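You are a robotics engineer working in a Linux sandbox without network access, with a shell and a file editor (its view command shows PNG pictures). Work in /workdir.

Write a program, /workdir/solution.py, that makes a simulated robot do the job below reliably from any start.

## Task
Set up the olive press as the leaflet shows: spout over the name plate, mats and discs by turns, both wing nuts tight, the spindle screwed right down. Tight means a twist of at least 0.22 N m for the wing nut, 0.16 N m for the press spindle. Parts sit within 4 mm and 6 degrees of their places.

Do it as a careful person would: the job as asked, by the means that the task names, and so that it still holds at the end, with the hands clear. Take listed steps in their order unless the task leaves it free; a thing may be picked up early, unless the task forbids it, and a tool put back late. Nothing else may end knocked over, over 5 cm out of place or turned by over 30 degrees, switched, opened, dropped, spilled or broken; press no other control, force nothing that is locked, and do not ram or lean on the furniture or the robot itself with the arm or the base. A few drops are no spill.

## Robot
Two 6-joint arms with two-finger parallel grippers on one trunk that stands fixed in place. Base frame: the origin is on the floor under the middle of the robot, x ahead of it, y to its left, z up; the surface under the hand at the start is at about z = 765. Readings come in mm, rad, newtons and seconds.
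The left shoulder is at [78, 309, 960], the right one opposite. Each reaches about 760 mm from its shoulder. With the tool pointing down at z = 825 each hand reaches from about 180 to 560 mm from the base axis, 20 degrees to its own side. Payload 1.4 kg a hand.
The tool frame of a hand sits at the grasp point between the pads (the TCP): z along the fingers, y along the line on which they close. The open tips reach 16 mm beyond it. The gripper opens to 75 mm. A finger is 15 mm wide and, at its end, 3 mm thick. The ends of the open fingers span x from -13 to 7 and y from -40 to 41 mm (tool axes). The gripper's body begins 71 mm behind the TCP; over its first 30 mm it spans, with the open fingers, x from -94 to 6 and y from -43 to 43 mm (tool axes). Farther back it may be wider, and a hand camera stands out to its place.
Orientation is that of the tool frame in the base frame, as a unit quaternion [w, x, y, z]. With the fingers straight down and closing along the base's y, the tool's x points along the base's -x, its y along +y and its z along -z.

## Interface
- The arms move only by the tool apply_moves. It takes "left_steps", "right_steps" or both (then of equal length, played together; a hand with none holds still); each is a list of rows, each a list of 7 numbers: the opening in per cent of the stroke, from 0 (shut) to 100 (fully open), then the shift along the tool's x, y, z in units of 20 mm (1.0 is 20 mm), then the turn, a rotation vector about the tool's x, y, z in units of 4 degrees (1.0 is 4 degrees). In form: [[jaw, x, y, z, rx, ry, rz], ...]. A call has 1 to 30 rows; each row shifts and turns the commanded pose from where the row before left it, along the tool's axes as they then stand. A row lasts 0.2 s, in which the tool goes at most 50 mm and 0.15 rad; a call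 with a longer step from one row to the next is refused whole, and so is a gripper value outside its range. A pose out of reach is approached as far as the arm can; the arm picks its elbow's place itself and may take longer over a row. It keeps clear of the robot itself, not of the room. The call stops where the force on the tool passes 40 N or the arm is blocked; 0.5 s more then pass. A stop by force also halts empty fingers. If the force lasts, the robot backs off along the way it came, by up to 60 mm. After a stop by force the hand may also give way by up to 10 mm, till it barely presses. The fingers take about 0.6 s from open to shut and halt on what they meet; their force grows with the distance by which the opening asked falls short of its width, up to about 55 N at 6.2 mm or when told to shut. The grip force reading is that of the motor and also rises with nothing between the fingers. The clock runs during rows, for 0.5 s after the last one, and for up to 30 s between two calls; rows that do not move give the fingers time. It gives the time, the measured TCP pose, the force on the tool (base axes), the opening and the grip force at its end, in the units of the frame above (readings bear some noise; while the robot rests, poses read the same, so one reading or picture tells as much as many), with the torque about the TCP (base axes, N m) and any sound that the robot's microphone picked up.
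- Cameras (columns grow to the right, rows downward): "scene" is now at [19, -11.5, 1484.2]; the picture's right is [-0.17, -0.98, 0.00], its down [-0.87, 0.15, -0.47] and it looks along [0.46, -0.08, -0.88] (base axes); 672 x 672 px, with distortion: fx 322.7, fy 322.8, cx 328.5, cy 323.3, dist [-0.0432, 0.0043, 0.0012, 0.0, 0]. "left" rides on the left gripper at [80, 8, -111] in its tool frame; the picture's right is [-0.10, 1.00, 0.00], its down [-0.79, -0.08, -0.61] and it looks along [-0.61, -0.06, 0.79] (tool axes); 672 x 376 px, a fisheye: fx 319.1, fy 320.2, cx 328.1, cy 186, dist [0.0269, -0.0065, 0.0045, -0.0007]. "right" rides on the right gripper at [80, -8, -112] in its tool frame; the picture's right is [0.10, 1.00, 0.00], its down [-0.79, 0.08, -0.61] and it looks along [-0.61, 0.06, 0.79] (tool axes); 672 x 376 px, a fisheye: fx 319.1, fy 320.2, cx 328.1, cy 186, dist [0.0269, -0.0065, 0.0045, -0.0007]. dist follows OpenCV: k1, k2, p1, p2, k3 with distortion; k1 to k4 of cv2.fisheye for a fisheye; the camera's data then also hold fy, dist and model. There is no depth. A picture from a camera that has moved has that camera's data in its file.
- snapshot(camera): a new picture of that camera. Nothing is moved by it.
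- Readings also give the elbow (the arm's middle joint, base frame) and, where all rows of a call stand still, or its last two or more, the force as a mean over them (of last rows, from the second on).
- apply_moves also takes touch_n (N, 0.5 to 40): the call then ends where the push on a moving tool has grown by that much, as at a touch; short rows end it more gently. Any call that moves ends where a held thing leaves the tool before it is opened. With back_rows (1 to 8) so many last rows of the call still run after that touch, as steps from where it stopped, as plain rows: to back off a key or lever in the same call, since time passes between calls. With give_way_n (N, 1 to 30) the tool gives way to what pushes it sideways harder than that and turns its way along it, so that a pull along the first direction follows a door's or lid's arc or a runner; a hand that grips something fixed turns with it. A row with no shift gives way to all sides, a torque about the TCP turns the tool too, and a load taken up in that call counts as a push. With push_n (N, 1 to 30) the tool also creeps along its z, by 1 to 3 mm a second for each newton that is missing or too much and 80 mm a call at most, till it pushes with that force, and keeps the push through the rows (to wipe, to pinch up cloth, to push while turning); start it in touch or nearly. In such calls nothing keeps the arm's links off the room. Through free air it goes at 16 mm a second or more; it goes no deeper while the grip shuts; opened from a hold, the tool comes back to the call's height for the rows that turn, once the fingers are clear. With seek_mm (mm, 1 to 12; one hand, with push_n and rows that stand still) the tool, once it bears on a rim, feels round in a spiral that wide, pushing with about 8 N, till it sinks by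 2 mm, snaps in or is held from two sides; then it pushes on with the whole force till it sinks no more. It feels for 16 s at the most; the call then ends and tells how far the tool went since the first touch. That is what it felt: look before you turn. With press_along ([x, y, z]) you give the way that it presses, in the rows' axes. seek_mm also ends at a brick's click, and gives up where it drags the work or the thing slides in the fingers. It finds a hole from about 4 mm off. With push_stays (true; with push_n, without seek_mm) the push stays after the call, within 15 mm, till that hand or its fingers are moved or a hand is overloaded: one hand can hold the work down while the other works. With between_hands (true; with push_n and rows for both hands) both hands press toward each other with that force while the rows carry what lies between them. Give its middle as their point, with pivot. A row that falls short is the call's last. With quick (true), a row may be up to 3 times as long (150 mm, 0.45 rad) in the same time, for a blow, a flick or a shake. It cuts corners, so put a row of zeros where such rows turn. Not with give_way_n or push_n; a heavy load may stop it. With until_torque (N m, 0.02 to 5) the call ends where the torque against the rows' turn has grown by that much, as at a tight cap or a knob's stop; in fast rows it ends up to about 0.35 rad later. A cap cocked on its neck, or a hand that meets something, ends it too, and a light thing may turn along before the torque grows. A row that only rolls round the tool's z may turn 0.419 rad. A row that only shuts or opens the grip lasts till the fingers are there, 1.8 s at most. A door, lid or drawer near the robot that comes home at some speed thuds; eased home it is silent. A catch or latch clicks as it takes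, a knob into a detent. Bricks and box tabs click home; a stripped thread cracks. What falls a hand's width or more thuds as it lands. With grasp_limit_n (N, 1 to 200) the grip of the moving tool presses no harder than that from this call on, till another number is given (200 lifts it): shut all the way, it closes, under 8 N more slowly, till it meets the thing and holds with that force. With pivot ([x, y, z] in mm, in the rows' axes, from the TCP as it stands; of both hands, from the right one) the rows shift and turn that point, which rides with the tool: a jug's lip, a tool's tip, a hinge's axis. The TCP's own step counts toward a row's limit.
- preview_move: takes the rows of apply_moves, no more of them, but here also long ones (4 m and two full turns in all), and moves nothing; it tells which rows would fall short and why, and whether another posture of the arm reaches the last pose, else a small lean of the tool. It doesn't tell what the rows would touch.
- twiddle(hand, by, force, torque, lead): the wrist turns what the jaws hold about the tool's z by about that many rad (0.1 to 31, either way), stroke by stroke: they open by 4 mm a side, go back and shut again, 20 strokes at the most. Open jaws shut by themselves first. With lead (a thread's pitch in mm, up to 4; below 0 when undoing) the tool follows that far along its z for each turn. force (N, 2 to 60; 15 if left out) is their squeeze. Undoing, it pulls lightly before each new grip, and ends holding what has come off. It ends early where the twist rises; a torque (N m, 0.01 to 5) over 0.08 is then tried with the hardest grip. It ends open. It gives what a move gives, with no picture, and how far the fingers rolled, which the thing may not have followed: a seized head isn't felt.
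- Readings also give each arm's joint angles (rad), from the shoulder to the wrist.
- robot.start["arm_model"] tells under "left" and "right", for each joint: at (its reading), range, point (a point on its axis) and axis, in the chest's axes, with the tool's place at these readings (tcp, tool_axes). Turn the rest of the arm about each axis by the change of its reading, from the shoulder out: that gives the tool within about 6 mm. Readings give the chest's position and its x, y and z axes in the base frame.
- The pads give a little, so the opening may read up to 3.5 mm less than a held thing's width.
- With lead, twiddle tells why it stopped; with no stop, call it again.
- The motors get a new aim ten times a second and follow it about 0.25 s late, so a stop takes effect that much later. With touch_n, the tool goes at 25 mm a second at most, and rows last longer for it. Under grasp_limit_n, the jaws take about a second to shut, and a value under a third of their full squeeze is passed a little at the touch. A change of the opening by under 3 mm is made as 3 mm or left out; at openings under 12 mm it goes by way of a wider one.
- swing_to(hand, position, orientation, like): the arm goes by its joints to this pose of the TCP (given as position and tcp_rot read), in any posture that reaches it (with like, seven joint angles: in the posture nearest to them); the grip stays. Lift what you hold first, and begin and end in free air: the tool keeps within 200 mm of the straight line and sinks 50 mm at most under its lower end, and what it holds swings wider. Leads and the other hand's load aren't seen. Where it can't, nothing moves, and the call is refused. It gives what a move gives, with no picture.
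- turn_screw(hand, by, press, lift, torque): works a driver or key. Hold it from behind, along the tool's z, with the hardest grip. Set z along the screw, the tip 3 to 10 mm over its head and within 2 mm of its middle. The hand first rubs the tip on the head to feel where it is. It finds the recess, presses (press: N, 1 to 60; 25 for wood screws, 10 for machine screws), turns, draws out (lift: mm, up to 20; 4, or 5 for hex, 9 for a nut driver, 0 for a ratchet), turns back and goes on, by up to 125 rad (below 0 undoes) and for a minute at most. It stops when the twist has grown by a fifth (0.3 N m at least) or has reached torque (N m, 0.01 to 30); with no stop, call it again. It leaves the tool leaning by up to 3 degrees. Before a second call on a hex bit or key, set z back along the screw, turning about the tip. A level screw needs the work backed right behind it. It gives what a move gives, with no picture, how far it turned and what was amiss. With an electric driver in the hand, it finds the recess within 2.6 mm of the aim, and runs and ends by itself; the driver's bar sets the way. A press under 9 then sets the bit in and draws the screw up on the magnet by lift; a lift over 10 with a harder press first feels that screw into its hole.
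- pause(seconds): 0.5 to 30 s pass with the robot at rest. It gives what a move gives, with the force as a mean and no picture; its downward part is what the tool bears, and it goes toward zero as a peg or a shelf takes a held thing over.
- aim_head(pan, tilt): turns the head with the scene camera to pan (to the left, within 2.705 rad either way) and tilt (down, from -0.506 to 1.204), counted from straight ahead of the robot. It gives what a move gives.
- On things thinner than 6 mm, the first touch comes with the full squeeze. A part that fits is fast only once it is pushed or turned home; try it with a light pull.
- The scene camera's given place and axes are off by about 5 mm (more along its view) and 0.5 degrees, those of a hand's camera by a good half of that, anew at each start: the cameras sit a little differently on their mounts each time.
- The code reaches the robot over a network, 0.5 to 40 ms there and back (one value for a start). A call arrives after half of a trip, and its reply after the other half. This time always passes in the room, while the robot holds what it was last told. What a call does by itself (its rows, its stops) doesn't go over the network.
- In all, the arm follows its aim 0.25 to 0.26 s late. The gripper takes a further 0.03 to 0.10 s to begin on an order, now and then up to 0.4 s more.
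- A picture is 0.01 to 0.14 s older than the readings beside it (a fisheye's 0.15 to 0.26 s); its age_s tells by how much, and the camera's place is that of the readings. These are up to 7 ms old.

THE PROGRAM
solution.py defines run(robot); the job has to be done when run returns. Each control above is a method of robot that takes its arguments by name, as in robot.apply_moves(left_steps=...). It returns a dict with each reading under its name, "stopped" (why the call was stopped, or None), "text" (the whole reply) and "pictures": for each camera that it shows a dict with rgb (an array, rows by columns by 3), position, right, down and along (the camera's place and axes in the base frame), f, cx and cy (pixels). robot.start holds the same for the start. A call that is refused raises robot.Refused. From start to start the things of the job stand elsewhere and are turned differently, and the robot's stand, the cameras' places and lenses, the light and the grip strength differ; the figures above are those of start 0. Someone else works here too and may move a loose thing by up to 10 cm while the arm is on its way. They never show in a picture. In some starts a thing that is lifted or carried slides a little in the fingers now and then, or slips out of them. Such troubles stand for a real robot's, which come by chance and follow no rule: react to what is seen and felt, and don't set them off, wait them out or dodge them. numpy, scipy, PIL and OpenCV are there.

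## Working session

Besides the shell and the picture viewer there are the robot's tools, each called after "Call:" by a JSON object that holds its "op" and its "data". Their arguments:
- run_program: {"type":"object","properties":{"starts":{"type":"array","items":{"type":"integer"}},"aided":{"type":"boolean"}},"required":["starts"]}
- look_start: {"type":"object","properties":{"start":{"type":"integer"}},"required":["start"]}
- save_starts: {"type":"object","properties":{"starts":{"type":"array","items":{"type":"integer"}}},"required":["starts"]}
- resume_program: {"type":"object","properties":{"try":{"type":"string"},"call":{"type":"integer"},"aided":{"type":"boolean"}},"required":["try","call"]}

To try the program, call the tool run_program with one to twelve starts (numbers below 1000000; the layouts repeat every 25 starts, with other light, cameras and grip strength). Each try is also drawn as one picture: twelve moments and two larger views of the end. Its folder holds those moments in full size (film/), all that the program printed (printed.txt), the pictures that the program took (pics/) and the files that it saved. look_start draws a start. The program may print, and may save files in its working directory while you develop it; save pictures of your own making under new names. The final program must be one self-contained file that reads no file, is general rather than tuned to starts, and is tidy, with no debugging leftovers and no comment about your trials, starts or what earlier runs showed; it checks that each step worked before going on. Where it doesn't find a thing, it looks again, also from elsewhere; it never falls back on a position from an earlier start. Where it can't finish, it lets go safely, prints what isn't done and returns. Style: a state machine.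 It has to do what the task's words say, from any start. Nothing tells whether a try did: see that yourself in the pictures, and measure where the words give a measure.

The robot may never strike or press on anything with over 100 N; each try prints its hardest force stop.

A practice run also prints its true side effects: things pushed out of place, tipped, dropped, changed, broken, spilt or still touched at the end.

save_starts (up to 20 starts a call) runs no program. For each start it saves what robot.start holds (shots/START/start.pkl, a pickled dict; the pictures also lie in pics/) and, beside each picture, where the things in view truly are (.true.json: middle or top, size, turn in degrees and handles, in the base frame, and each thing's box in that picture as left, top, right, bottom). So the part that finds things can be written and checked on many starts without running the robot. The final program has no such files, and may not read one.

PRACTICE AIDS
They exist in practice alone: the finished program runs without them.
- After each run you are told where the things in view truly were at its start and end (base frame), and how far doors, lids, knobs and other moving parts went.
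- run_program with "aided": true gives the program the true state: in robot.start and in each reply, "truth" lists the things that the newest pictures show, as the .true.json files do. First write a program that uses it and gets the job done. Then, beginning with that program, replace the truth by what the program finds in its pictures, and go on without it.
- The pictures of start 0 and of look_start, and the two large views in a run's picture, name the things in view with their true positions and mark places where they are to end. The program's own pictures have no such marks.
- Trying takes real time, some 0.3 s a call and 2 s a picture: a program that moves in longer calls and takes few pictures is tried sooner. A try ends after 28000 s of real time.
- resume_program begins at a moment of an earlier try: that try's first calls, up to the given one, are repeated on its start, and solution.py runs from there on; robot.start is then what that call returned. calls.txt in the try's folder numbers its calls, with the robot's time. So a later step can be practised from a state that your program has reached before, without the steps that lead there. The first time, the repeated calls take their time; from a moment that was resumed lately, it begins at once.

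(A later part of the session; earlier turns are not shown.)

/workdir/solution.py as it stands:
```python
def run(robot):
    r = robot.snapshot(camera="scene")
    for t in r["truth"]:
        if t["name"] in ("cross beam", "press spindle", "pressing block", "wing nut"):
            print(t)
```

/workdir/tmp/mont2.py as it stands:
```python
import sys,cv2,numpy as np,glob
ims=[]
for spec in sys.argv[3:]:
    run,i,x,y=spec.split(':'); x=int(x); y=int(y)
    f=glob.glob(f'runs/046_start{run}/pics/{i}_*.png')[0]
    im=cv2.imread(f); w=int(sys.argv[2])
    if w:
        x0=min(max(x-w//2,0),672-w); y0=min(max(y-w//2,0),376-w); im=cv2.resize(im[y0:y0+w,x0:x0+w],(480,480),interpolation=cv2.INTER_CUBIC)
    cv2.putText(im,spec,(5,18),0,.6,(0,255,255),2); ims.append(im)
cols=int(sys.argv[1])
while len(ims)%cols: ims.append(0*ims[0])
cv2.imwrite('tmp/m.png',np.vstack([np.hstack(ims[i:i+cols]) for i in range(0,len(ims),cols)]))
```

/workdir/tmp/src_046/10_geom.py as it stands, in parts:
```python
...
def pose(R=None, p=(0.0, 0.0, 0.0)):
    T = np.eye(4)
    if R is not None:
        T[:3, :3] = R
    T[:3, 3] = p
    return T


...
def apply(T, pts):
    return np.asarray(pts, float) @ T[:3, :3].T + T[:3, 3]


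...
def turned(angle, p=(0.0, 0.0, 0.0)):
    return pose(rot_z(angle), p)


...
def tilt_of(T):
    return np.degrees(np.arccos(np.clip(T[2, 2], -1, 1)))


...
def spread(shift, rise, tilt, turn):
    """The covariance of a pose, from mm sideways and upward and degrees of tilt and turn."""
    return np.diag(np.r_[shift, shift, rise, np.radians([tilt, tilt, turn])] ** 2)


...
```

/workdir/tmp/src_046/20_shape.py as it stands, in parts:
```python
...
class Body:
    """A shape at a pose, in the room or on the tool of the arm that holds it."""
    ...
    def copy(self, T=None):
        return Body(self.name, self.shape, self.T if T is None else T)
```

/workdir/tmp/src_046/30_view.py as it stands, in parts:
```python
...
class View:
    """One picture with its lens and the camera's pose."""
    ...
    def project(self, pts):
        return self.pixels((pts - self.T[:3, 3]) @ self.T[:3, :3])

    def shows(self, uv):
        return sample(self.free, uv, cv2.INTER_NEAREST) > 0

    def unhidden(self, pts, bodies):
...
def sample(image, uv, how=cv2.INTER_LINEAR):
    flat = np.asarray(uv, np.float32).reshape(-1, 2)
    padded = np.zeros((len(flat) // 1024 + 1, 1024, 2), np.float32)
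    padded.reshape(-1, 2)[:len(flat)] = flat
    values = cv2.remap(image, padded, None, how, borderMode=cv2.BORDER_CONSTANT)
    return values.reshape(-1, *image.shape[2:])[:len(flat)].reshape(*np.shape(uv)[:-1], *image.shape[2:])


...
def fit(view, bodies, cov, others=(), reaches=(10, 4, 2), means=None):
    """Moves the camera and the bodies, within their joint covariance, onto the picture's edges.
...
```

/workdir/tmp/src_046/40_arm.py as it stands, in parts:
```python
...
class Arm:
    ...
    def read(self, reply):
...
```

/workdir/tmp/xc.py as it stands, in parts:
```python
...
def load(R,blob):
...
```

View /workdir/tmp/m.png

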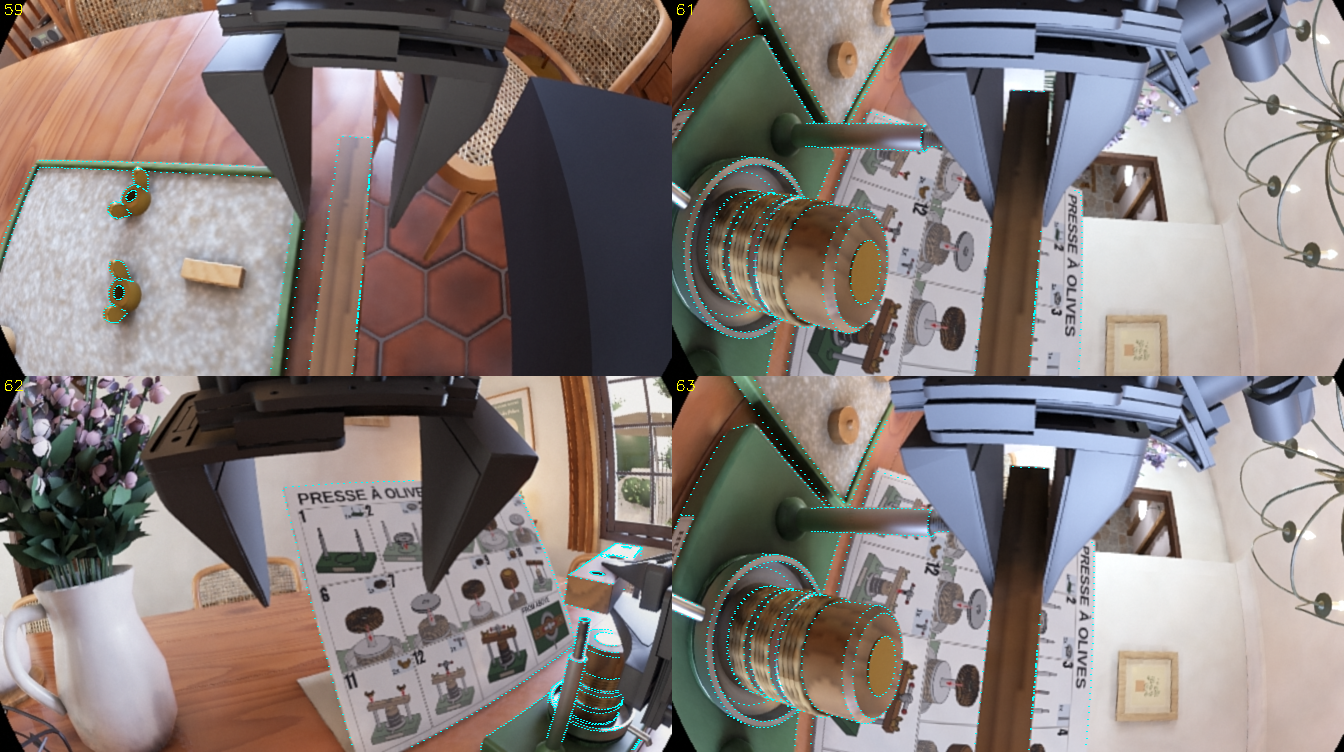

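Call:
{"op": "resume_program", "data": {"try": "046_start203", "call": 532, "aided": true}}

```text
start 203: the program ran to its end; ended at 1409 s after 1 calls; force stops 0; side effects: none; picture: runs/047_start203/film.png
truly, at the start (base frame, mm): olive press base middle [511.0, -60.0, 846.0], turned -90.0 degrees; oil pan middle [349.0, 230.0, 783.0], turned -21.0 degrees; centre pin middle [345.0, 124.0, 809.0], turned -91.0 degrees; steel disc middle [535.0, 125.0, 787.0], turned -91.0 degrees; filled olive mat middle [435.0, 127.0, 791.0], turned -91.0 degrees; steel disc middle [447.0, 227.0, 787.0], turned -91.0 degrees; filled olive mat middle [542.0, 225.0, 791.0], turned -91.0 degrees; filled olive mat middle [426.0, -238.0, 791.0], turned -91.0 degrees; cross beam middle [251.0, -340.0, 781.0], turned -92.0 degrees; pressing block middle [529.0, -357.0, 786.0], turned -91.0 degrees; wing nut middle [392.0, -327.0, 784.0], turned 99.0 degrees; wing nut middle [406.0, -395.0, 784.0], turned -112.0 degrees; press spindle middle [531.0, -250.0, 803.0], turned -81.0 degrees; press part tray middle [430.0, -308.0, 780.0], turned -91.0 degrees; press part tray middle [441.0, 192.0, 778.0], turned -91.0 degrees; wire napkin holder middle [630.0, 545.0, 811.0], turned 166.0 degrees
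truly, at the end (base frame, mm): olive press base middle [511.0, -60.0, 846.0], turned -90.0 degrees; oil pan middle [497.0, -61.0, 807.0], turned -87.0 degrees; centre pin middle [511.0, -60.0, 837.0], turned 169.0 degrees; steel disc middle [512.0, -60.0, 844.0], turned -72.0 degrees; filled olive mat middle [511.0, -60.0, 835.0], turned -72.0 degrees; steel disc middle [512.0, -59.0, 826.0], turned -14.0 degrees; filled olive mat middle [512.0, -60.0, 853.0], turned -72.0 degrees; filled olive mat middle [511.0, -59.0, 817.0], turned -30.0 degrees; cross beam middle [512.0, -60.0, 907.0], turned -90.0 degrees; pressing block middle [512.0, -59.0, 873.0], turned -3.0 degrees; wing nut middle [392.0, -327.0, 784.0], turned 99.0 degrees; wing nut middle [511.0, 15.0, 936.0], turned -148.0 degrees; press spindle middle [531.0, -250.0, 803.0], turned -81.0 degrees; olive press leaflet middle [724.0, -61.0, 898.0], turned -89.0 degrees; press part tray middle [441.0, 192.0, 778.0], turned -91.0 degrees; press part tray middle [430.0, -308.0, 780.0], turned -91.0 degrees
{'name': 'cross beam', 'centre': [512.0, -60.0, 907.0], 'size': [194.0, 32.0, 20.0], 'yaw': -90.0, 'tilt': 180, 'foot_top_z': [897.0, 917.0]}
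{'name': 'pressing block', 'centre': [512.0, -59.0, 873.0], 'size': [56.0, 56.0, 26.0], 'yaw': -3.0, 'tilt': 0, 'foot_top_z': [860.0, 886.0]}
{'name': 'wing nut', 'centre': [392.0, -327.0, 784.0], 'size': [41.0, 21.0, 22.0], 'yaw': 99.0, 'tilt': 0, 'foot_top_z': [773.0, 795.0]}
{'name': 'wing nut', 'centre': [511.0, 15.0, 936.0], 'size': [41.0, 21.0, 22.0], 'yaw': -148.0, 'tilt': 0, 'foot_top_z': [925.0, 947.0]}
{'name': 'press spindle', 'centre': [531.0, -250.0, 803.0], 'size': [91.0, 24.0, 61.0], 'yaw': -81.0, 'tilt': 0, 'foot_top_z': [773.0, 834.0]}
```

```bash
cd /workdir && cp tmp/final_046.py solution.py && python tmp/mont2.py 4 110 203:1260:334:60 203:1275:334:56 203:918:398:175 203:1261:78:208 219:990:328:62 212:1078:335:62 211:1074:328:62 219:991:78:208 203:938:330:120 203:547:650:55 203:1276:60:208 203:1407:78:208
```

```text
(no output)
```

View /workdir/tmp/m.png

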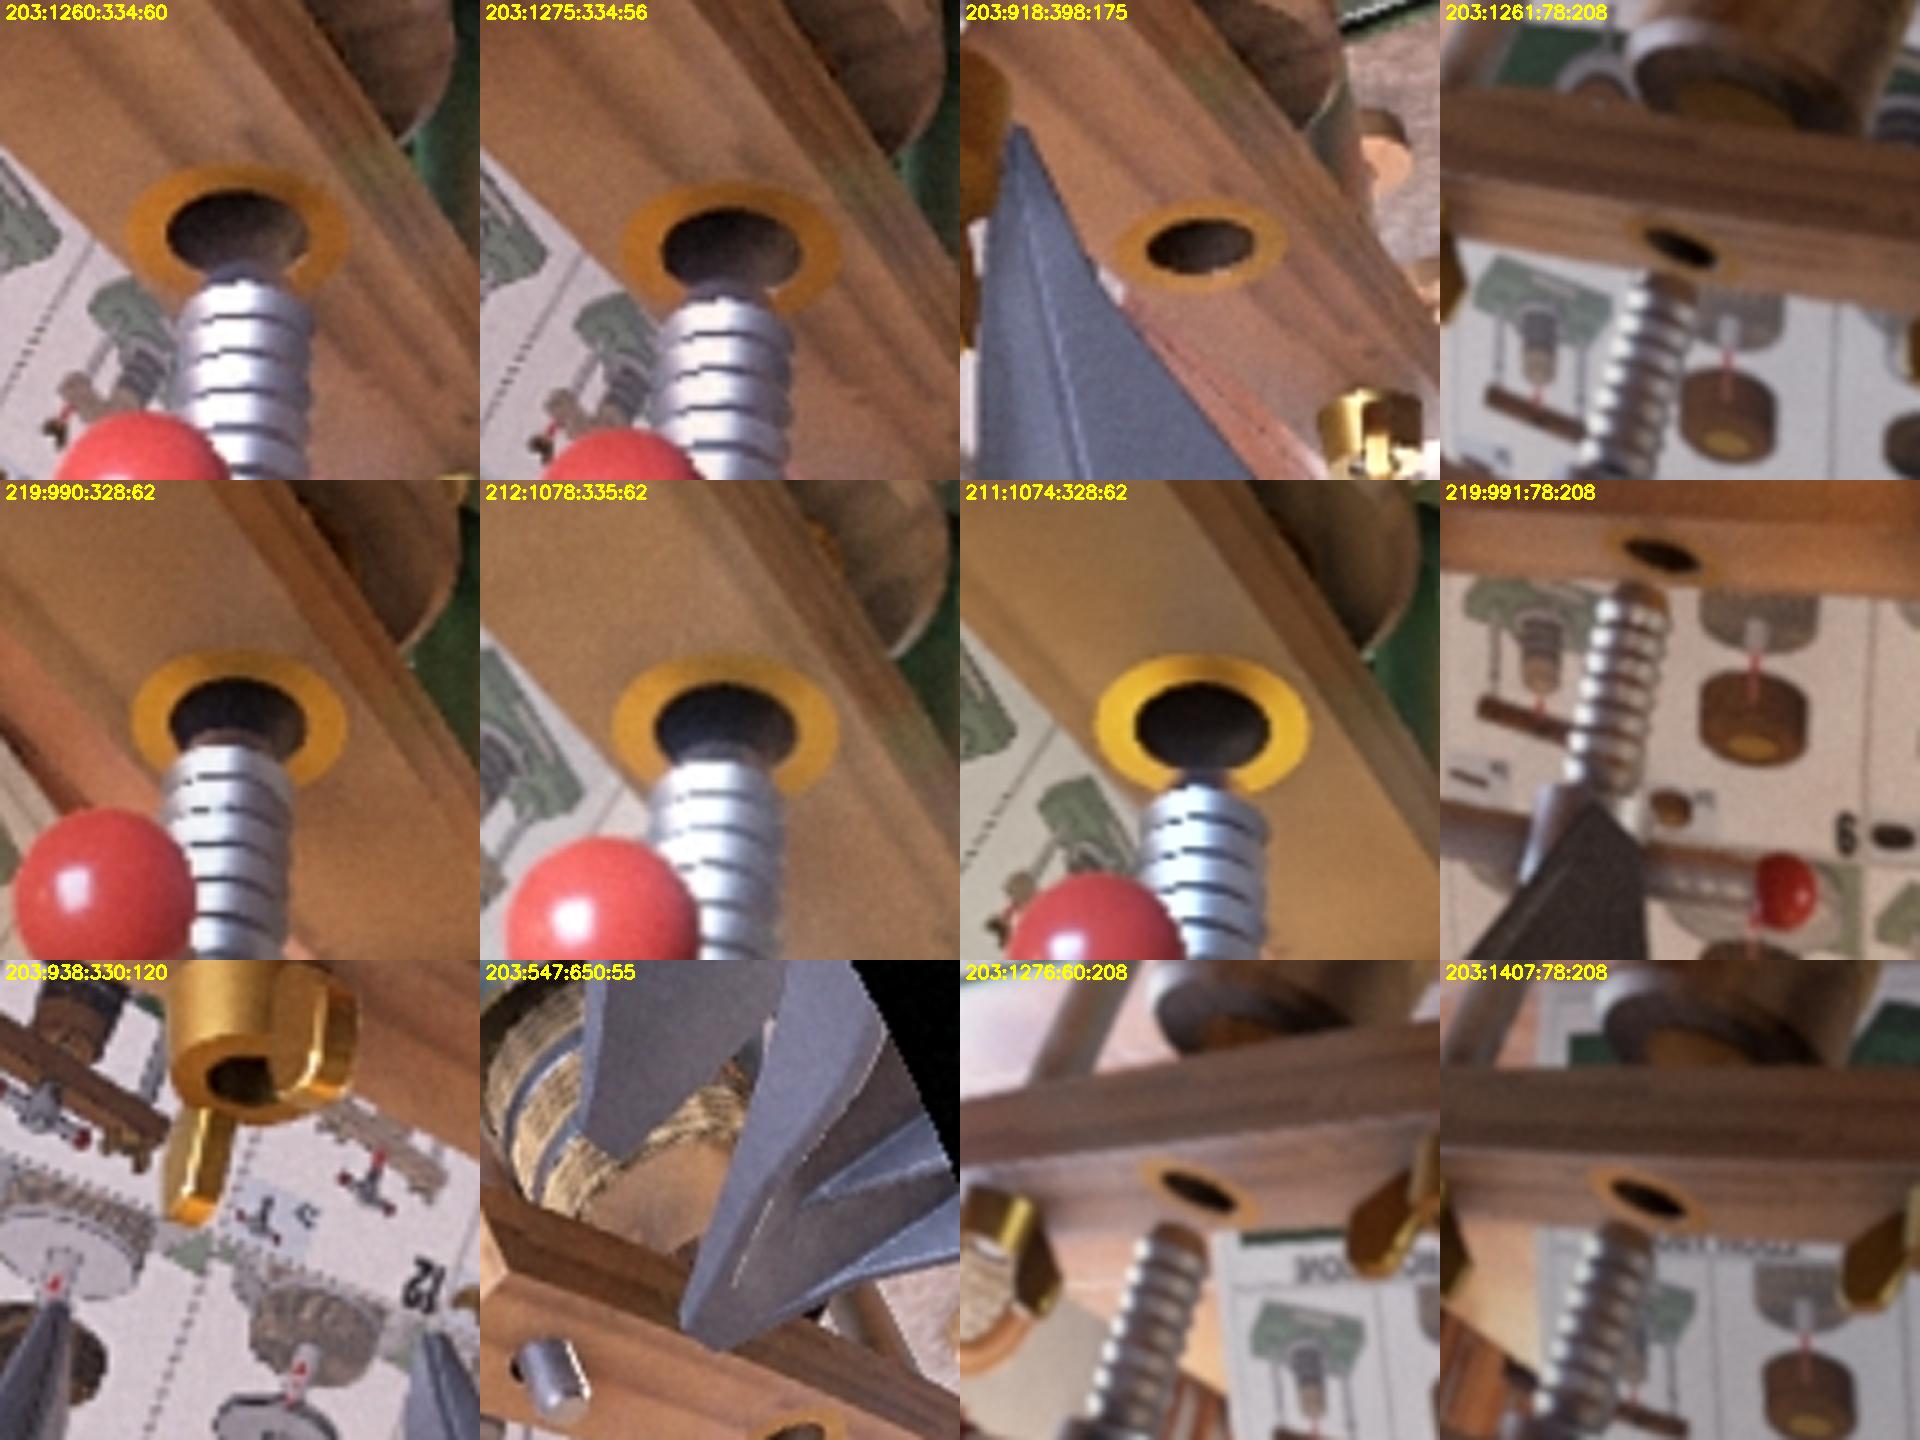

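```bash
cd /workdir && cat src/30_view.py | head -150; cat tools/lk.py; cat tmp/r26.py | head -30; grep -n "def vantages" -B8 -A22 src/60_plan.py; cat runs/046_start203/pics/918_right.json
```

```text
# ------------------------------------------------------------------ pictures

OPPONENT = np.array([[0.35, 0.45, 0.2], [1.1, -1.1, 0.0], [0.45, 0.45, -0.9]], np.float32)
CONFIRMED = 0.33


class View:
    """One picture with its lens and the camera's pose."""

    def __init__(self, picture):
        self.rgb = np.asarray(picture["rgb"], np.float32)
        self.colour = cv2.GaussianBlur(self.rgb, (0, 0), 0.6) @ OPPONENT.T
        self.focal = np.array([picture["f"], picture.get("fy", picture["f"])], float)
        self.centre = np.array([picture["cx"], picture["cy"]], float)
        self.dist = np.r_[picture.get("dist", []), np.zeros(5)]
        self.fisheye = picture.get("model") == "fisheye"
        axes = np.column_stack([picture["right"], picture["down"], picture["along"]])
        self.T = pose(rot(rotvec(axes)), picture["position"])
        self.seen, self.felt = {}, None
        rows, columns = np.indices(self.rgb.shape[:2])
        self.free = (np.hypot(columns - self.centre[0], rows - self.centre[1]) < 1.09 * self.focal[0]).astype(np.uint8)
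        self.free[:2] = self.free[-2:] = self.free[:, :2] = self.free[:, -2:] = 0

    def cover(self, corners):
        """Leaves out the part of the picture that a convex thing hides."""
        if np.all(apply(inv(self.T), corners)[:, 2] < 0):
            return
        outline = cv2.convexHull(self.project(corners).round().astype(np.int32))
        cv2.fillConvexPoly(self.free, outline, 0)
        cv2.polylines(self.free, [outline], True, 0, 6)

    def pixels(self, c):
        """Pixels of points given in the camera's frame."""
        k = self.dist
        if self.fisheye:
            r = np.hypot(c[..., 0], c[..., 1]) + 1e-9
            a = np.minimum(np.arctan2(r, c[..., 2]), 1.6)
            s = a * a
            xy = c[..., :2] * (a * (1 + s * (k[0] + s * (k[1] + s * (k[2] + s * k[3])))) / r)[..., None]
        else:
            xy = np.clip(c[..., :2] / np.maximum(c[..., 2:], 1e-3), -3, 3)
            x, y, s = xy[..., 0], xy[..., 1], np.sum(xy * xy, -1)
            skew = np.stack([2 * k[2] * x * y + k[3] * (s + 2 * x * x), k[2] * (s + 2 * y * y) + 2 * k[3] * x * y], -1)
            xy = xy * (1 + s * (k[0] + s * (k[1] + s * k[4])))[..., None] + skew
        return xy * self.focal + self.centre

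    def project(self, pts):
        return self.pixels((pts - self.T[:3, 3]) @ self.T[:3, :3])

    def shows(self, uv):
        return sample(self.free, uv, cv2.INTER_NEAREST) > 0

    def unhidden(self, pts, bodies):
        eye, clear = self.T[:3, 3], np.ones(len(pts), bool)
        sight = unit(pts - eye)
        for body in bodies:
            back = inv(body.T)
            to_middle = apply(body.T, body.shape.sphere[0]) - eye
            near = clear & (to_middle @ to_middle - (sight @ to_middle) ** 2 < body.shape.sphere[1] ** 2)
            if near.any():
                clear[near] = ~body.shape.hides(apply(back, eye), apply(back, pts[near]), -0.35)
        return clear

    def doubt(self, body):
        """The covariance of the body's pose as one picture gives it at best; its distance is the least sure."""
        depth = np.r_[0.2 * (body.p - self.T[:3, 3]) / body.shape.sphere[1], 0, 0, 0]
        return spread(0.2, 0.2, 0.12, 0.12) + np.outer(depth, depth)

    def confirms(self, body, least=CONFIRMED):
        return self.seen.get(body, (0, 0))[0] > least

    def refutes(self, body, least):
        share, amount = self.seen.get(body, (0, 0))
        return share < 0.22 and amount > least

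    def tints(self, body, others=()):
        """The logarithms of red over green and green over blue at points of the body."""
        uv = self.project(body.core[self.unhidden(body.core, others)])
        return -np.diff(np.log(sample(self.rgb, uv[self.shows(uv)]) + 12), axis=1)


def sample(image, uv, how=cv2.INTER_LINEAR):
    flat = np.asarray(uv, np.float32).reshape(-1, 2)
    padded = np.zeros((len(flat) // 1024 + 1, 1024, 2), np.float32)
    padded.reshape(-1, 2)[:len(flat)] = flat
    values = cv2.remap(image, padded, None, how, borderMode=cv2.BORDER_CONSTANT)
    return values.reshape(-1, *image.shape[2:])[:len(flat)].reshape(*np.shape(uv)[:-1], *image.shape[2:])


class Outline:
    """The edge points of some bodies that a view should show."""

    def __init__(self, view, bodies, others=(), whole=False):
        eye = view.T[:3, 3]
        rows = []
        for i, body in enumerate(bodies):
            r = body.shape.seen_from(apply(inv(body.T), eye))
            R = body.T[:3, :3].T
            rows.append(np.c_[r[:, :3] @ R + body.p, r[:, 3:6] @ R, r[:, 6:9] @ R, r[:, 9:], np.full(len(r), i)])
        rows = np.vstack(rows)
        rows = rows[whole | view.shows(view.project(rows[:, :3]))]
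        rows = rows[view.unhidden(rows[:, :3], [*bodies, *others])]
        self.points, self.hint = rows[:, :3], rows[:, 9:12]
        self.owner = rows[:, -1].astype(int)
        self.faintness = np.array([[body.shape.faintness] for body in bodies])[self.owner]
        self.uv = view.project(self.points)
        run = (view.project(self.points + 0.1 * rows[:, 3:6]) - self.uv) * 10
        self.run = unit(run)
        self.normal = self.run[:, ::-1] * [1, -1]
        outward = np.sum((view.project(self.points + 0.3 * rows[:, 6:9]) - self.uv) * self.normal, 1)
        self.normal[outward < 0] *= -1
        self.weight = rows[:, 12] * np.minimum(np.linalg.norm(run, axis=1) / 5.0, 1.0)
        self.slope = np.stack([np.sum((view.project(self.points + 0.05 * e) - self.uv) * self.normal, 1) * 20
                               for e in np.eye(3)], 1)

    def motion(self, centre):
        """How each point moves across its edge, in pixels, for a shift and a turn about the centre."""
        return np.c_[self.slope, np.cross(self.points - centre, self.slope)]

    def steps(self, view, reach):
        """The strength of the colour step across each edge point, at each pixel out to reach."""
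        across = np.arange(-reach - 1, reach + 2)[None, :, None, None] * self.normal[:, None, None]
        uv = self.uv[:, None, None] + across + np.array([-2.0, -0.7, 0.7, 2.0])[:, None] * self.run[:, None, None]
        colour = sample(view.colour, uv).mean(2)
        step = (colour[:, 2:] - colour[:, :-2]) * (170.0 / (colour[:, 1:-1, :1] + 50.0))
        unsure = 1 - np.linalg.norm(self.hint, axis=1, keepdims=True)
        strength = np.maximum(1.3 * np.sum(step * unit(self.hint)[:, None], 2), unsure * np.linalg.norm(step, axis=2))
        free = view.shows(uv[:, :, 1])
        return strength * self.faintness, free[:, 2:] & free[:, :-2]

    def search(self, view, reach, keep=4):
        """Offsets and credibility of the best few picture edges near each point."""
        s, free = self.steps(view, reach + 1)
        mid, before, after = s[:, 1:-1], s[:, :-2], s[:, 2:]
        peak = np.where((mid > before) & (mid >= after) & free[:, :-2] & free[:, 2:], mid, 0.0)
        offset = np.arange(-reach, reach + 1) + np.clip(0.5 * (after - before) / (2 * mid - before - after + 1e-6), -1, 1)
        best = np.argsort(-peak, 1)[:, :keep]
        peak = np.take_along_axis(peak, best, 1)
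        credit = peak ** 2 / (peak ** 2 + 14.0 ** 2) * np.sqrt(peak / (peak[:, :1] + 1e-6))
        return np.take_along_axis(offset, best, 1), credit


def snap(view, o, centre, cov):
    """Of many shifts and turns about a centre, drawn from a covariance, the one that best lays an outline on the picture."""
    root = np.linalg.cholesky(cov)
    J = o.motion(centre) @ root
    reach = int(min(3.5 * np.linalg.norm(J, axis=1).max(), 40)) + 3
    s, free = o.steps(view, reach)
# lk.py RUN i,i,i cols scale [radius [body]] : logged looks with overlay
exec(open('/workdir/tools/dev.py').read())
L=logs(sys.argv[1]); ims=[]
for i in map(int,sys.argv[2].split(',')):
    d=L[i]; v=View(dict(d['pic'],rgb=cv2.imdecode(d['pic']['rgb'],1))); B=[]
    if 'T' in d:
        v.T=d['T']; v.free=np.unpackbits(d['free']).reshape(v.free.shape); B=[Body(n,SHAPES[n],T) for n,T in d['bodies']]
    crop=None
    if len(sys.argv)>5:
        p=apply(d['tool'],[0,0,15]) if 'tool' in d else np.array([480,-60,800.])
        if len(sys.argv)>6: p=min((b.p for b in B if b.name==sys.argv[6]),key=lambda q:np.linalg.norm(q-p))+HEIGHT.get(sys.argv[6],20)/2*UP
        crop=(v.project(p),float(sys.argv[5]))
    ims.append(draw(v,B if not os.environ.get('RAW') else [],scale=float(sys.argv[4]),crop=crop,label='%d %s'%(i,d.get('tag',''))))
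sheet(ims,int(sys.argv[3]))
exec(open('/workdir/tools/st.py').read())
O=pickle.load(open('tmp/held.pkl','rb')); name=sys.argv[1]; E=[]
rf=World.refind
for k,o in enumerate(O):
    if not(o['st']=='FIT' and o['own'] and o['name']==name): continue
    txt=open('runs/%s/log.txt'%o['run']).read().split('\n'); j=txt.index(o['line'])
    if 'FIT' not in txt[j-1]: continue
    h=[p for p in O[k:k+3] if p['run']==o['run'] and not p['own']]
    if not h: continue
    h=h[0]
    try: job=state(o['run'],int(txt[j-1].split()[0]),'fit')
    except Exception as e: continue
    b=job.part; arm=b.holder
    if not arm or job.key[0]!=int(txt[j-1].split()[0]): continue
    D={arm.hand:o['log'],arm.other.hand:h['log']}
    class R:
        def snapshot(s,camera): d=D[camera]; return dict(pictures={camera:dict(d['pic'],rgb=cv2.imdecode(d['pic']['rgb'],1))})
    arm.robot=arm.other.robot=R(); H=arm.other; q=H.joints(h['log']['tool'])[0]; H.travel+=np.linalg.norm(q-H.q); H.q=q; H.opening=74.5
    job.unsettle(0); views={arm:job.watch(arm),H:job.look(H)}; T1=b.T; job.world.refind(b,views); T2=b.T
    f=lambda A,B:np.linalg.norm((difference(A,B)*U6).reshape(2,3),axis=1)
    def err(T,base):
        tr=[t for t in (h['log']['truth'] or [])+(o['log']['truth'] or [])]; t=[t for t in tr if NAMES.get(t['name'])==name]; tb=[t for t in tr if NAMES.get(t['name'])=='base']
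        if not t or not tb: return np.array([np.nan,np.nan])
        t=t[0]; c=apply(T,(0,0,HEIGHT[name]/2))-np.r_[base[:2,3]-tb[0]['centre'][:2],0]; return np.array([np.linalg.norm(c-t['centre']),abs(tilt_of(T)-min(t['tilt'],180-t['tilt']))])
    e=[err(h['T'],[B for n,B in h['log']['bodies'] if n=='base'][0]),err(T1,job.base.T),err(T2,job.base.T)]; E.append(e)
    low=[x for x in txt[j:j+5] if 'lower' in x]
    if f(T2,h['T'])[0]>2.5 or f(T2,T1)[0]>0 or e[2][0]>4: print(o['run'],o['i'],'vs log',f(T2,h['T']).round(1),'refind',f(T2,T1).round(1),'err old/mid/new',*np.round(e,1),low and low[0].split('lower ')[1][0],flush=True)
E=np.array(E); print(len(E),'mean err',np.nanmean(E,0).round(2).tolist())
99-def travel(arm, room, goal):
100-    out, over, back = route(arm, room, goal)
101-    postures = out[1:] + sweep(out[-1], over) + back
102-    arm.restate()
103-    arm.trim = np.zeros(6)
104-    arm.follow(postures + postures[-1:])
105-
106-
107:def vantages(arm, room, target, eyes):
108-    """Tool poses with the camera at the workable ones of these places and the target beside or below the fingers."""
109-    for eye in eyes:
110-        best = (0.0, None)
111-        for heading, pitch in itertools.product(range(-90, 91, 10), (0, 10, 20, 30, 40)):
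112-            R = grasp((0, 0, 0), heading, pitch)[:3, :3]
113-            T = pose(R, eye - R @ arm.mount[:3, 3])
114-            x, y, z = unit(apply(inv(T @ arm.mount), target))
115-            across, below = np.degrees(np.arctan2([abs(x), -y], z))
116-            freedom = min(max(across - 28, below - 6), 50 - across, 27 - below, below + 12)
117-            if freedom > 2 and ease_of(*joints_for(arm.hand, T)) > 8:
118-                q, spare = arm.joints(T)
119-                score = min(freedom, 9) + 0.2 * min(ease_of(q, spare), 25)
120-                if score > best[0] and ease_of(q, spare) > 0 and room.gap(arm, q) > 25:
121-                    best = (score, T)
122-        if best[1] is not None:
123-            yield best[1]
124-
125-
126-def around(target, bearing, rise, distance):
127-    bearing, rise = np.radians([bearing, rise])
128-    return target + distance * np.array([np.cos(bearing) * np.cos(rise), np.sin(bearing) * np.cos(rise), np.sin(rise)])
{"position": [438.5, -231.0, 1031.4], "right": [-0.8016, 0.5974, -0.0242], "down": [0.293, 0.4278, 0.8551], "along": [0.5212, 0.6783, -0.5179], "f": 319.1, "cx": 328.1, "cy": 186.0, "fy": 320.2, "dist": [0.0269, -0.0065, 0.0045, -0.0007], "model": "fisheye", "age_s": 0.217}
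```

```bash
cd /workdir && cat tools/dev.py | head -30; cat > tmp/g1.py <<'E'
exec(open('/workdir/tools/dev.py').read())
import glob,pickle,time
t0=time.time()
X,Y=np.meshgrid(np.arange(-15.5,16,.5),np.arange(-96,96.1,.5),indexing='ij')
def face(v,b,others,z):
    P=apply(b.T,np.stack([X,Y,0*X+z],-1).reshape(-1,3)); n=b.T[:3,2]*(1 if z else -1)
    to=v.T[:3,3]-P; d=np.linalg.norm(to,axis=1); c=to@n/d
    if c.max()<.2 or d.min()>380: return None
    uv=v.project(P); ok=v.shows(uv)&(c>.15)
    if ok.mean()<.25: return None
    ok&=v.unhidden(P+n*.5,others)
    if ok.mean()<.25: return None
    res=np.linalg.norm(v.project(P+b.T[:3,0])-uv,axis=1)
    return (sample(v.rgb,uv)*ok[:,None]).reshape(*X.shape,3).astype(np.uint8),float(np.median(res[ok])),float(np.median(c[ok]))
out=[]
for run in sys.argv[2:]:
    for f in sorted(glob.glob('runs/%s/log*.pkl'%run))[:2]:
        with open(f,'rb') as h:
            i=int(f[-7:-4])-1
            while 1:
                try: d=pickle.load(h)[0]
                except EOFError: break
                i+=1
                if 'T' not in d or i>85: continue
                B=[Body(n,SHAPES[n],T) for n,T in d['bodies']]; bs=[b for b in B if b.name=='beam']
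                if not bs: continue
                v=View(dict(d['pic'],rgb=cv2.imdecode(d['pic']['rgb'],1))); v.T=d['T']; v.free=np.unpackbits(d['free']).reshape(v.free.shape)
                for z in (0,20):
                    r=face(v,bs[0],[b for b in B if b.name not in('beam','tray','leaflet')],z)
                    if r: out.append((run,i,d['cam'],z,tilt_of(bs[0].T),*r))
pickle.dump(out,open('tmp/faces%s.pkl'%sys.argv[1],'wb')); print(len(out),time.time()-t0)
E
(timeout 100 python tmp/g1.py a 041_start153 045_start103 042_start103 034_start128 & timeout 100 python tmp/g1.py b $(ls runs | grep ^044 | head -4) ; wait)
cat > tmp/g2.py <<'E'
import pickle,cv2,numpy as np
O=pickle.load(open('tmp/facesa.pkl','rb'))+pickle.load(open('tmp/facesb.pkl','rb'))
O=[o for o in O if o[3]==0]+sorted([o for o in O if o[3]],key=lambda o:-o[6]*o[7]**.3-(o[4]>45))
ims=[]
for o in O[:72]:
    im=o[5].astype(float); m=im.sum(2)>0; im=np.clip(im*130/np.median(im[m].mean(1)),0,255).astype(np.uint8)[...,::-1]
    im=np.vstack([np.zeros((16,im.shape[1],3),np.uint8),im]); cv2.putText(im,'%s %d %s z%d t%d r%.1f c%.2f'%(o[0],o[1],o[2][0],o[3],o[4],o[6],o[7]),(2,12),0,.42,(0,255,255),1); ims.append(np.pad(im,((0,0),(0,6),(0,0))))
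while len(ims)%4: ims.append(0*ims[0])
cv2.imwrite('tmp/m.png',np.vstack([np.hstack(ims[i:i+4]) for i in range(0,len(ims),4)]))
E
python tmp/g2.py
```

```text
import glob,pickle,sys,os,time
from PIL import Image
for f in sorted(glob.glob('/workdir/src/*.py')): exec(compile(open(f).read(),f,'exec'))
np.set_printoptions(precision=2,suppress=True,linewidth=170)
def logs(run):
    d=run if '/' in run else sorted(glob.glob('/workdir/runs/*%s*/'%run))[-1]
    return [e for f in sorted(glob.glob(d+'log*.pkl')) for e in chunks(f)]
def chunks(f):
    f=open(f,'rb')
    while f.peek(1): yield from pickle.load(f)
def draw(view,bodies,others=(),scale=2,crop=None,label='',col=(0,255,255)):
    im=cv2.resize(view.rgb.astype(np.uint8),None,fx=scale,fy=scale,interpolation=cv2.INTER_CUBIC)
    if bodies:
        o=Outline(view,bodies,others)
        for uv in o.uv:
            p=np.round((uv+.5)*scale-.5).astype(int); cv2.circle(im,tuple(map(int,p)),1 if scale>=3 else 0,col,-1)
            if scale<3: cv2.circle(im,(int(p[0])+1,int(p[1])),0,col,-1)
    if crop is not None:
        c,r=crop; c=(np.array(c)*scale).astype(int); r=int(r*scale)
        im=cv2.getRectSubPix(im,(2*r,2*r),(float(c[0]),float(c[1])))
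    if view.fisheye: im=im[::-1,::-1].copy()
    cv2.putText(im,label,(3,14),0,.5,(255,255,0),1)
    return im
def sheet(ims,cols=2,out='/workdir/tmp/m.png'):
    h=max(i.shape[0] for i in ims);w=max(i.shape[1] for i in ims)
    W=np.zeros((h*((len(ims)+cols-1)//cols),w*min(cols,len(ims)),3),np.uint8)
    for i,im in enumerate(ims): W[(i//cols)*h:(i//cols)*h+im.shape[0],(i%cols)*w:(i%cols)*w+im.shape[1]]=im
    Image.fromarray(W).save(out)
if os.path.exists('/workdir/tmp/m.png'): os.remove('/workdir/tmp/m.png')
def plot(series,w=400,h=220,label='',ylim=None):
64 9.957939147949219
121 12.205765008926392
```

View /workdir/tmp/m.png

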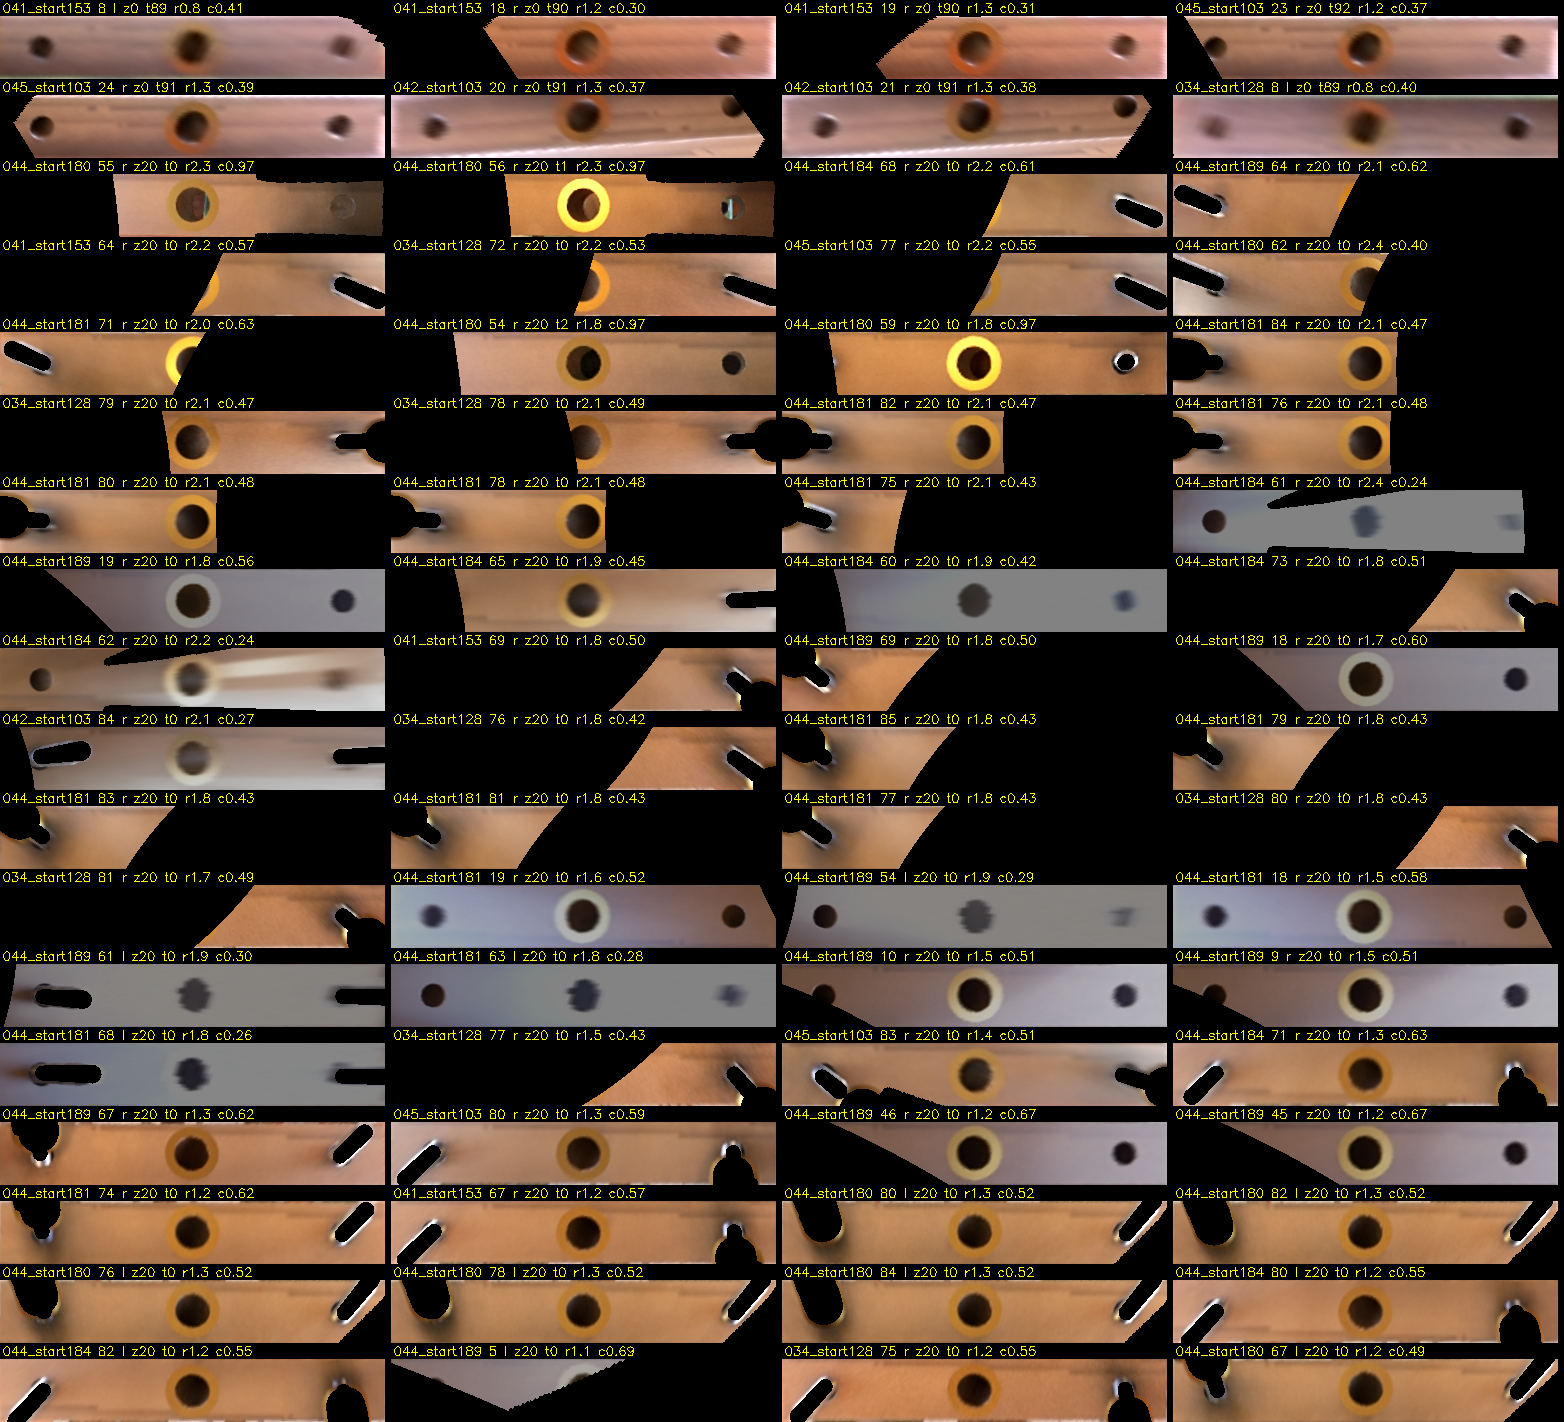

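```bash
cd /workdir && grep -n "^def fit" -A32 src/30_view.py | head -60; grep -n "^class Body" -A45 src/20_shape.py; cat > tmp/g3.py <<'E'
src=open('/workdir/tmp/g1.py').read(); exec(src[:src.index('out=[]')])
import json
out=[]
base=Body('base',SHAPES['base'],turned(0,(511,-60,765))); beam=Body('beam',SHAPES['beam'],turned(0,(512,-60.5,897)))
for f in sorted(glob.glob('runs/046_start203/pics/*.json'),key=lambda s:int(s.split('/')[-1].split('_')[0])):
    i=int(f.split('/')[-1].split('_')[0])
    if i<547 or i>1290: continue
    p=json.load(open(f)); p['rgb']=cv2.imread(f[:-4]+'png')[...,::-1]; v=View(p); T0=v.T; best=(0,)
    for a in (0,-3,3,-6,6):
        v.T=T0@pose(rot([np.radians(a),0,0])); B=[base.copy(),beam.copy()]
        try: sh,am,_=fit(v,B,block_diag(spread(8,8,2,2),spread(.1,.1,.1,.1),spread(.5,.2,.2,.2)),[],(24,14,8,5,3,2))
        except Exception: continue
        if am[1]>20 and sh[1]>best[0]: best=(sh[1],v.T,B)
        if best[0]>.5: break
    if best[0]>.36:
        v.T=best[1]; r=face(v,best[2][1],[base],20)
        if r: out.append(('203',i,f.split('_')[-1],0,180,*r))
pickle.dump(out,open('tmp/facesc.pkl','wb')); print(len(out),time.time()-t0)
E
(timeout 100 python tmp/g3.py & timeout 100 python tmp/g1.py b $(ls runs | grep -E '^04[14]' | grep -v 153) ; wait)
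cat > tmp/g2.py <<'E'
import pickle,cv2,numpy as np
O=pickle.load(open('tmp/facesc.pkl','rb'))
ims=[]
for o in O[:72]:
    im=o[5].astype(float); m=im.sum(2)>0; im=np.clip(im*130/np.median(im[m].mean(1)),0,255).astype(np.uint8)[...,::-1]
    im=np.vstack([np.zeros((16,im.shape[1],3),np.uint8),im]); cv2.putText(im,'%s %d %s z%d t%d r%.1f c%.2f'%(o[0],o[1],o[2][0],o[3],o[4],o[6],o[7]),(2,12),0,.42,(0,255,255),1); ims.append(np.pad(im,((0,0),(0,6),(0,0))))
while len(ims)%4: ims.append(0*ims[0])
cv2.imwrite('tmp/m.png',np.vstack([np.hstack(ims[i:i+4]) for i in range(0,len(ims),4)]))
E
python tmp/g2.py
```

```text
162:def fit(view, bodies, cov, others=(), reaches=(10, 4, 2), means=None):
163-    """Moves the camera and the bodies, within their joint covariance, onto the picture's edges.
164-
165-    Gives each body's share of edge found, the weight of its edge in view, and the new covariance.
166-    """
167-    movers = [view, *bodies]
168-    means = means or [m.T for m in movers]
169-    prior = np.linalg.inv(cov)
170-    for reach in reaches:
171-        o = Outline(view, bodies, others)
172-        offsets, credit = o.search(view, reach)
173-        J = np.zeros((len(o.uv), len(cov)))
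174-        J[:, :6] = -o.motion(view.T[:3, 3])
175-        for i, body in enumerate(bodies):
176-            J[o.owner == i, 6 * i + 6:6 * i + 12] = o.motion(body.p)[o.owner == i]
177-        gone = np.concatenate([difference(m.T, T) for m, T in zip(movers, means)])
178-        x = np.zeros(len(cov))
179-        for width in np.geomspace(max(reach / 2.0, 0.9), max(reach / 6.0, 0.7), 8):
180-            miss = offsets - (J @ x)[:, None]
181-            match = credit * np.exp(-0.5 * (miss / width) ** 2)
182-            match *= (o.weight / (match.sum(1) + 0.25) / (1.5 * width) ** 2)[:, None]
183-            H = (J.T * match.sum(1)) @ J + prior
184-            x = np.linalg.solve(H, J.T @ np.sum(match * offsets, 1) - prior @ gone)
185-        for i, m in enumerate(movers):
186-            m.T = nudged(m.T, x[6 * i:6 * i + 6])
187-    found = np.max(credit * np.exp(-0.5 * (offsets - (J @ x)[:, None]) ** 2), 1, initial=0.0)
188-    amount = np.bincount(o.owner, o.weight, len(bodies))
189-    return np.bincount(o.owner, o.weight * found, len(bodies)) / (amount + 1.0), amount, np.linalg.inv(H)
190-
191-
192:def fit_one(view, body, cov, others=(), reaches=(10, 4, 2)):
193-    """Fits one body with the camera held still."""
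194-    share, amount, cov = fit(view, [body], block_diag(FIXED, cov), others, reaches)
195-    return share[0], amount[0], cov[6:, 6:]
142:class Body:
143-    """A shape at a pose, in the room or on the tool of the arm that holds it."""
144-
145-    def __init__(self, name, shape, T):
146-        self.name, self.shape, self.local = name, shape, np.array(T, float)
147-        self.holder, self.votes = None, 0.0
148-
149-    @property
150-    def T(self):
151-        return self.holder.T @ self.local if self.holder else self.local
152-
153-    @T.setter
154-    def T(self, T):
155-        self.local = inv(self.holder.T) @ T if self.holder else T
156-
157-    @property
158-    def p(self):
159-        return self.T[:3, 3]
160-
161-    @property
162-    def core(self):
163-        return apply(self.T, self.shape.core)
164-
165-    @property
166-    def axes(self):
167-        """Takes a shift and a turn of the local pose into the room's axes."""
168-        return np.kron(np.eye(2), self.holder.T[:3, :3]) if self.holder else np.eye(6)
169-
170-    def shift(self, x):
171-        self.local = nudged(self.local, x)
172-
173-    def copy(self, T=None):
174-        return Body(self.name, self.shape, self.T if T is None else T)
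67 11.794485092163086
552 57.542964696884155
```

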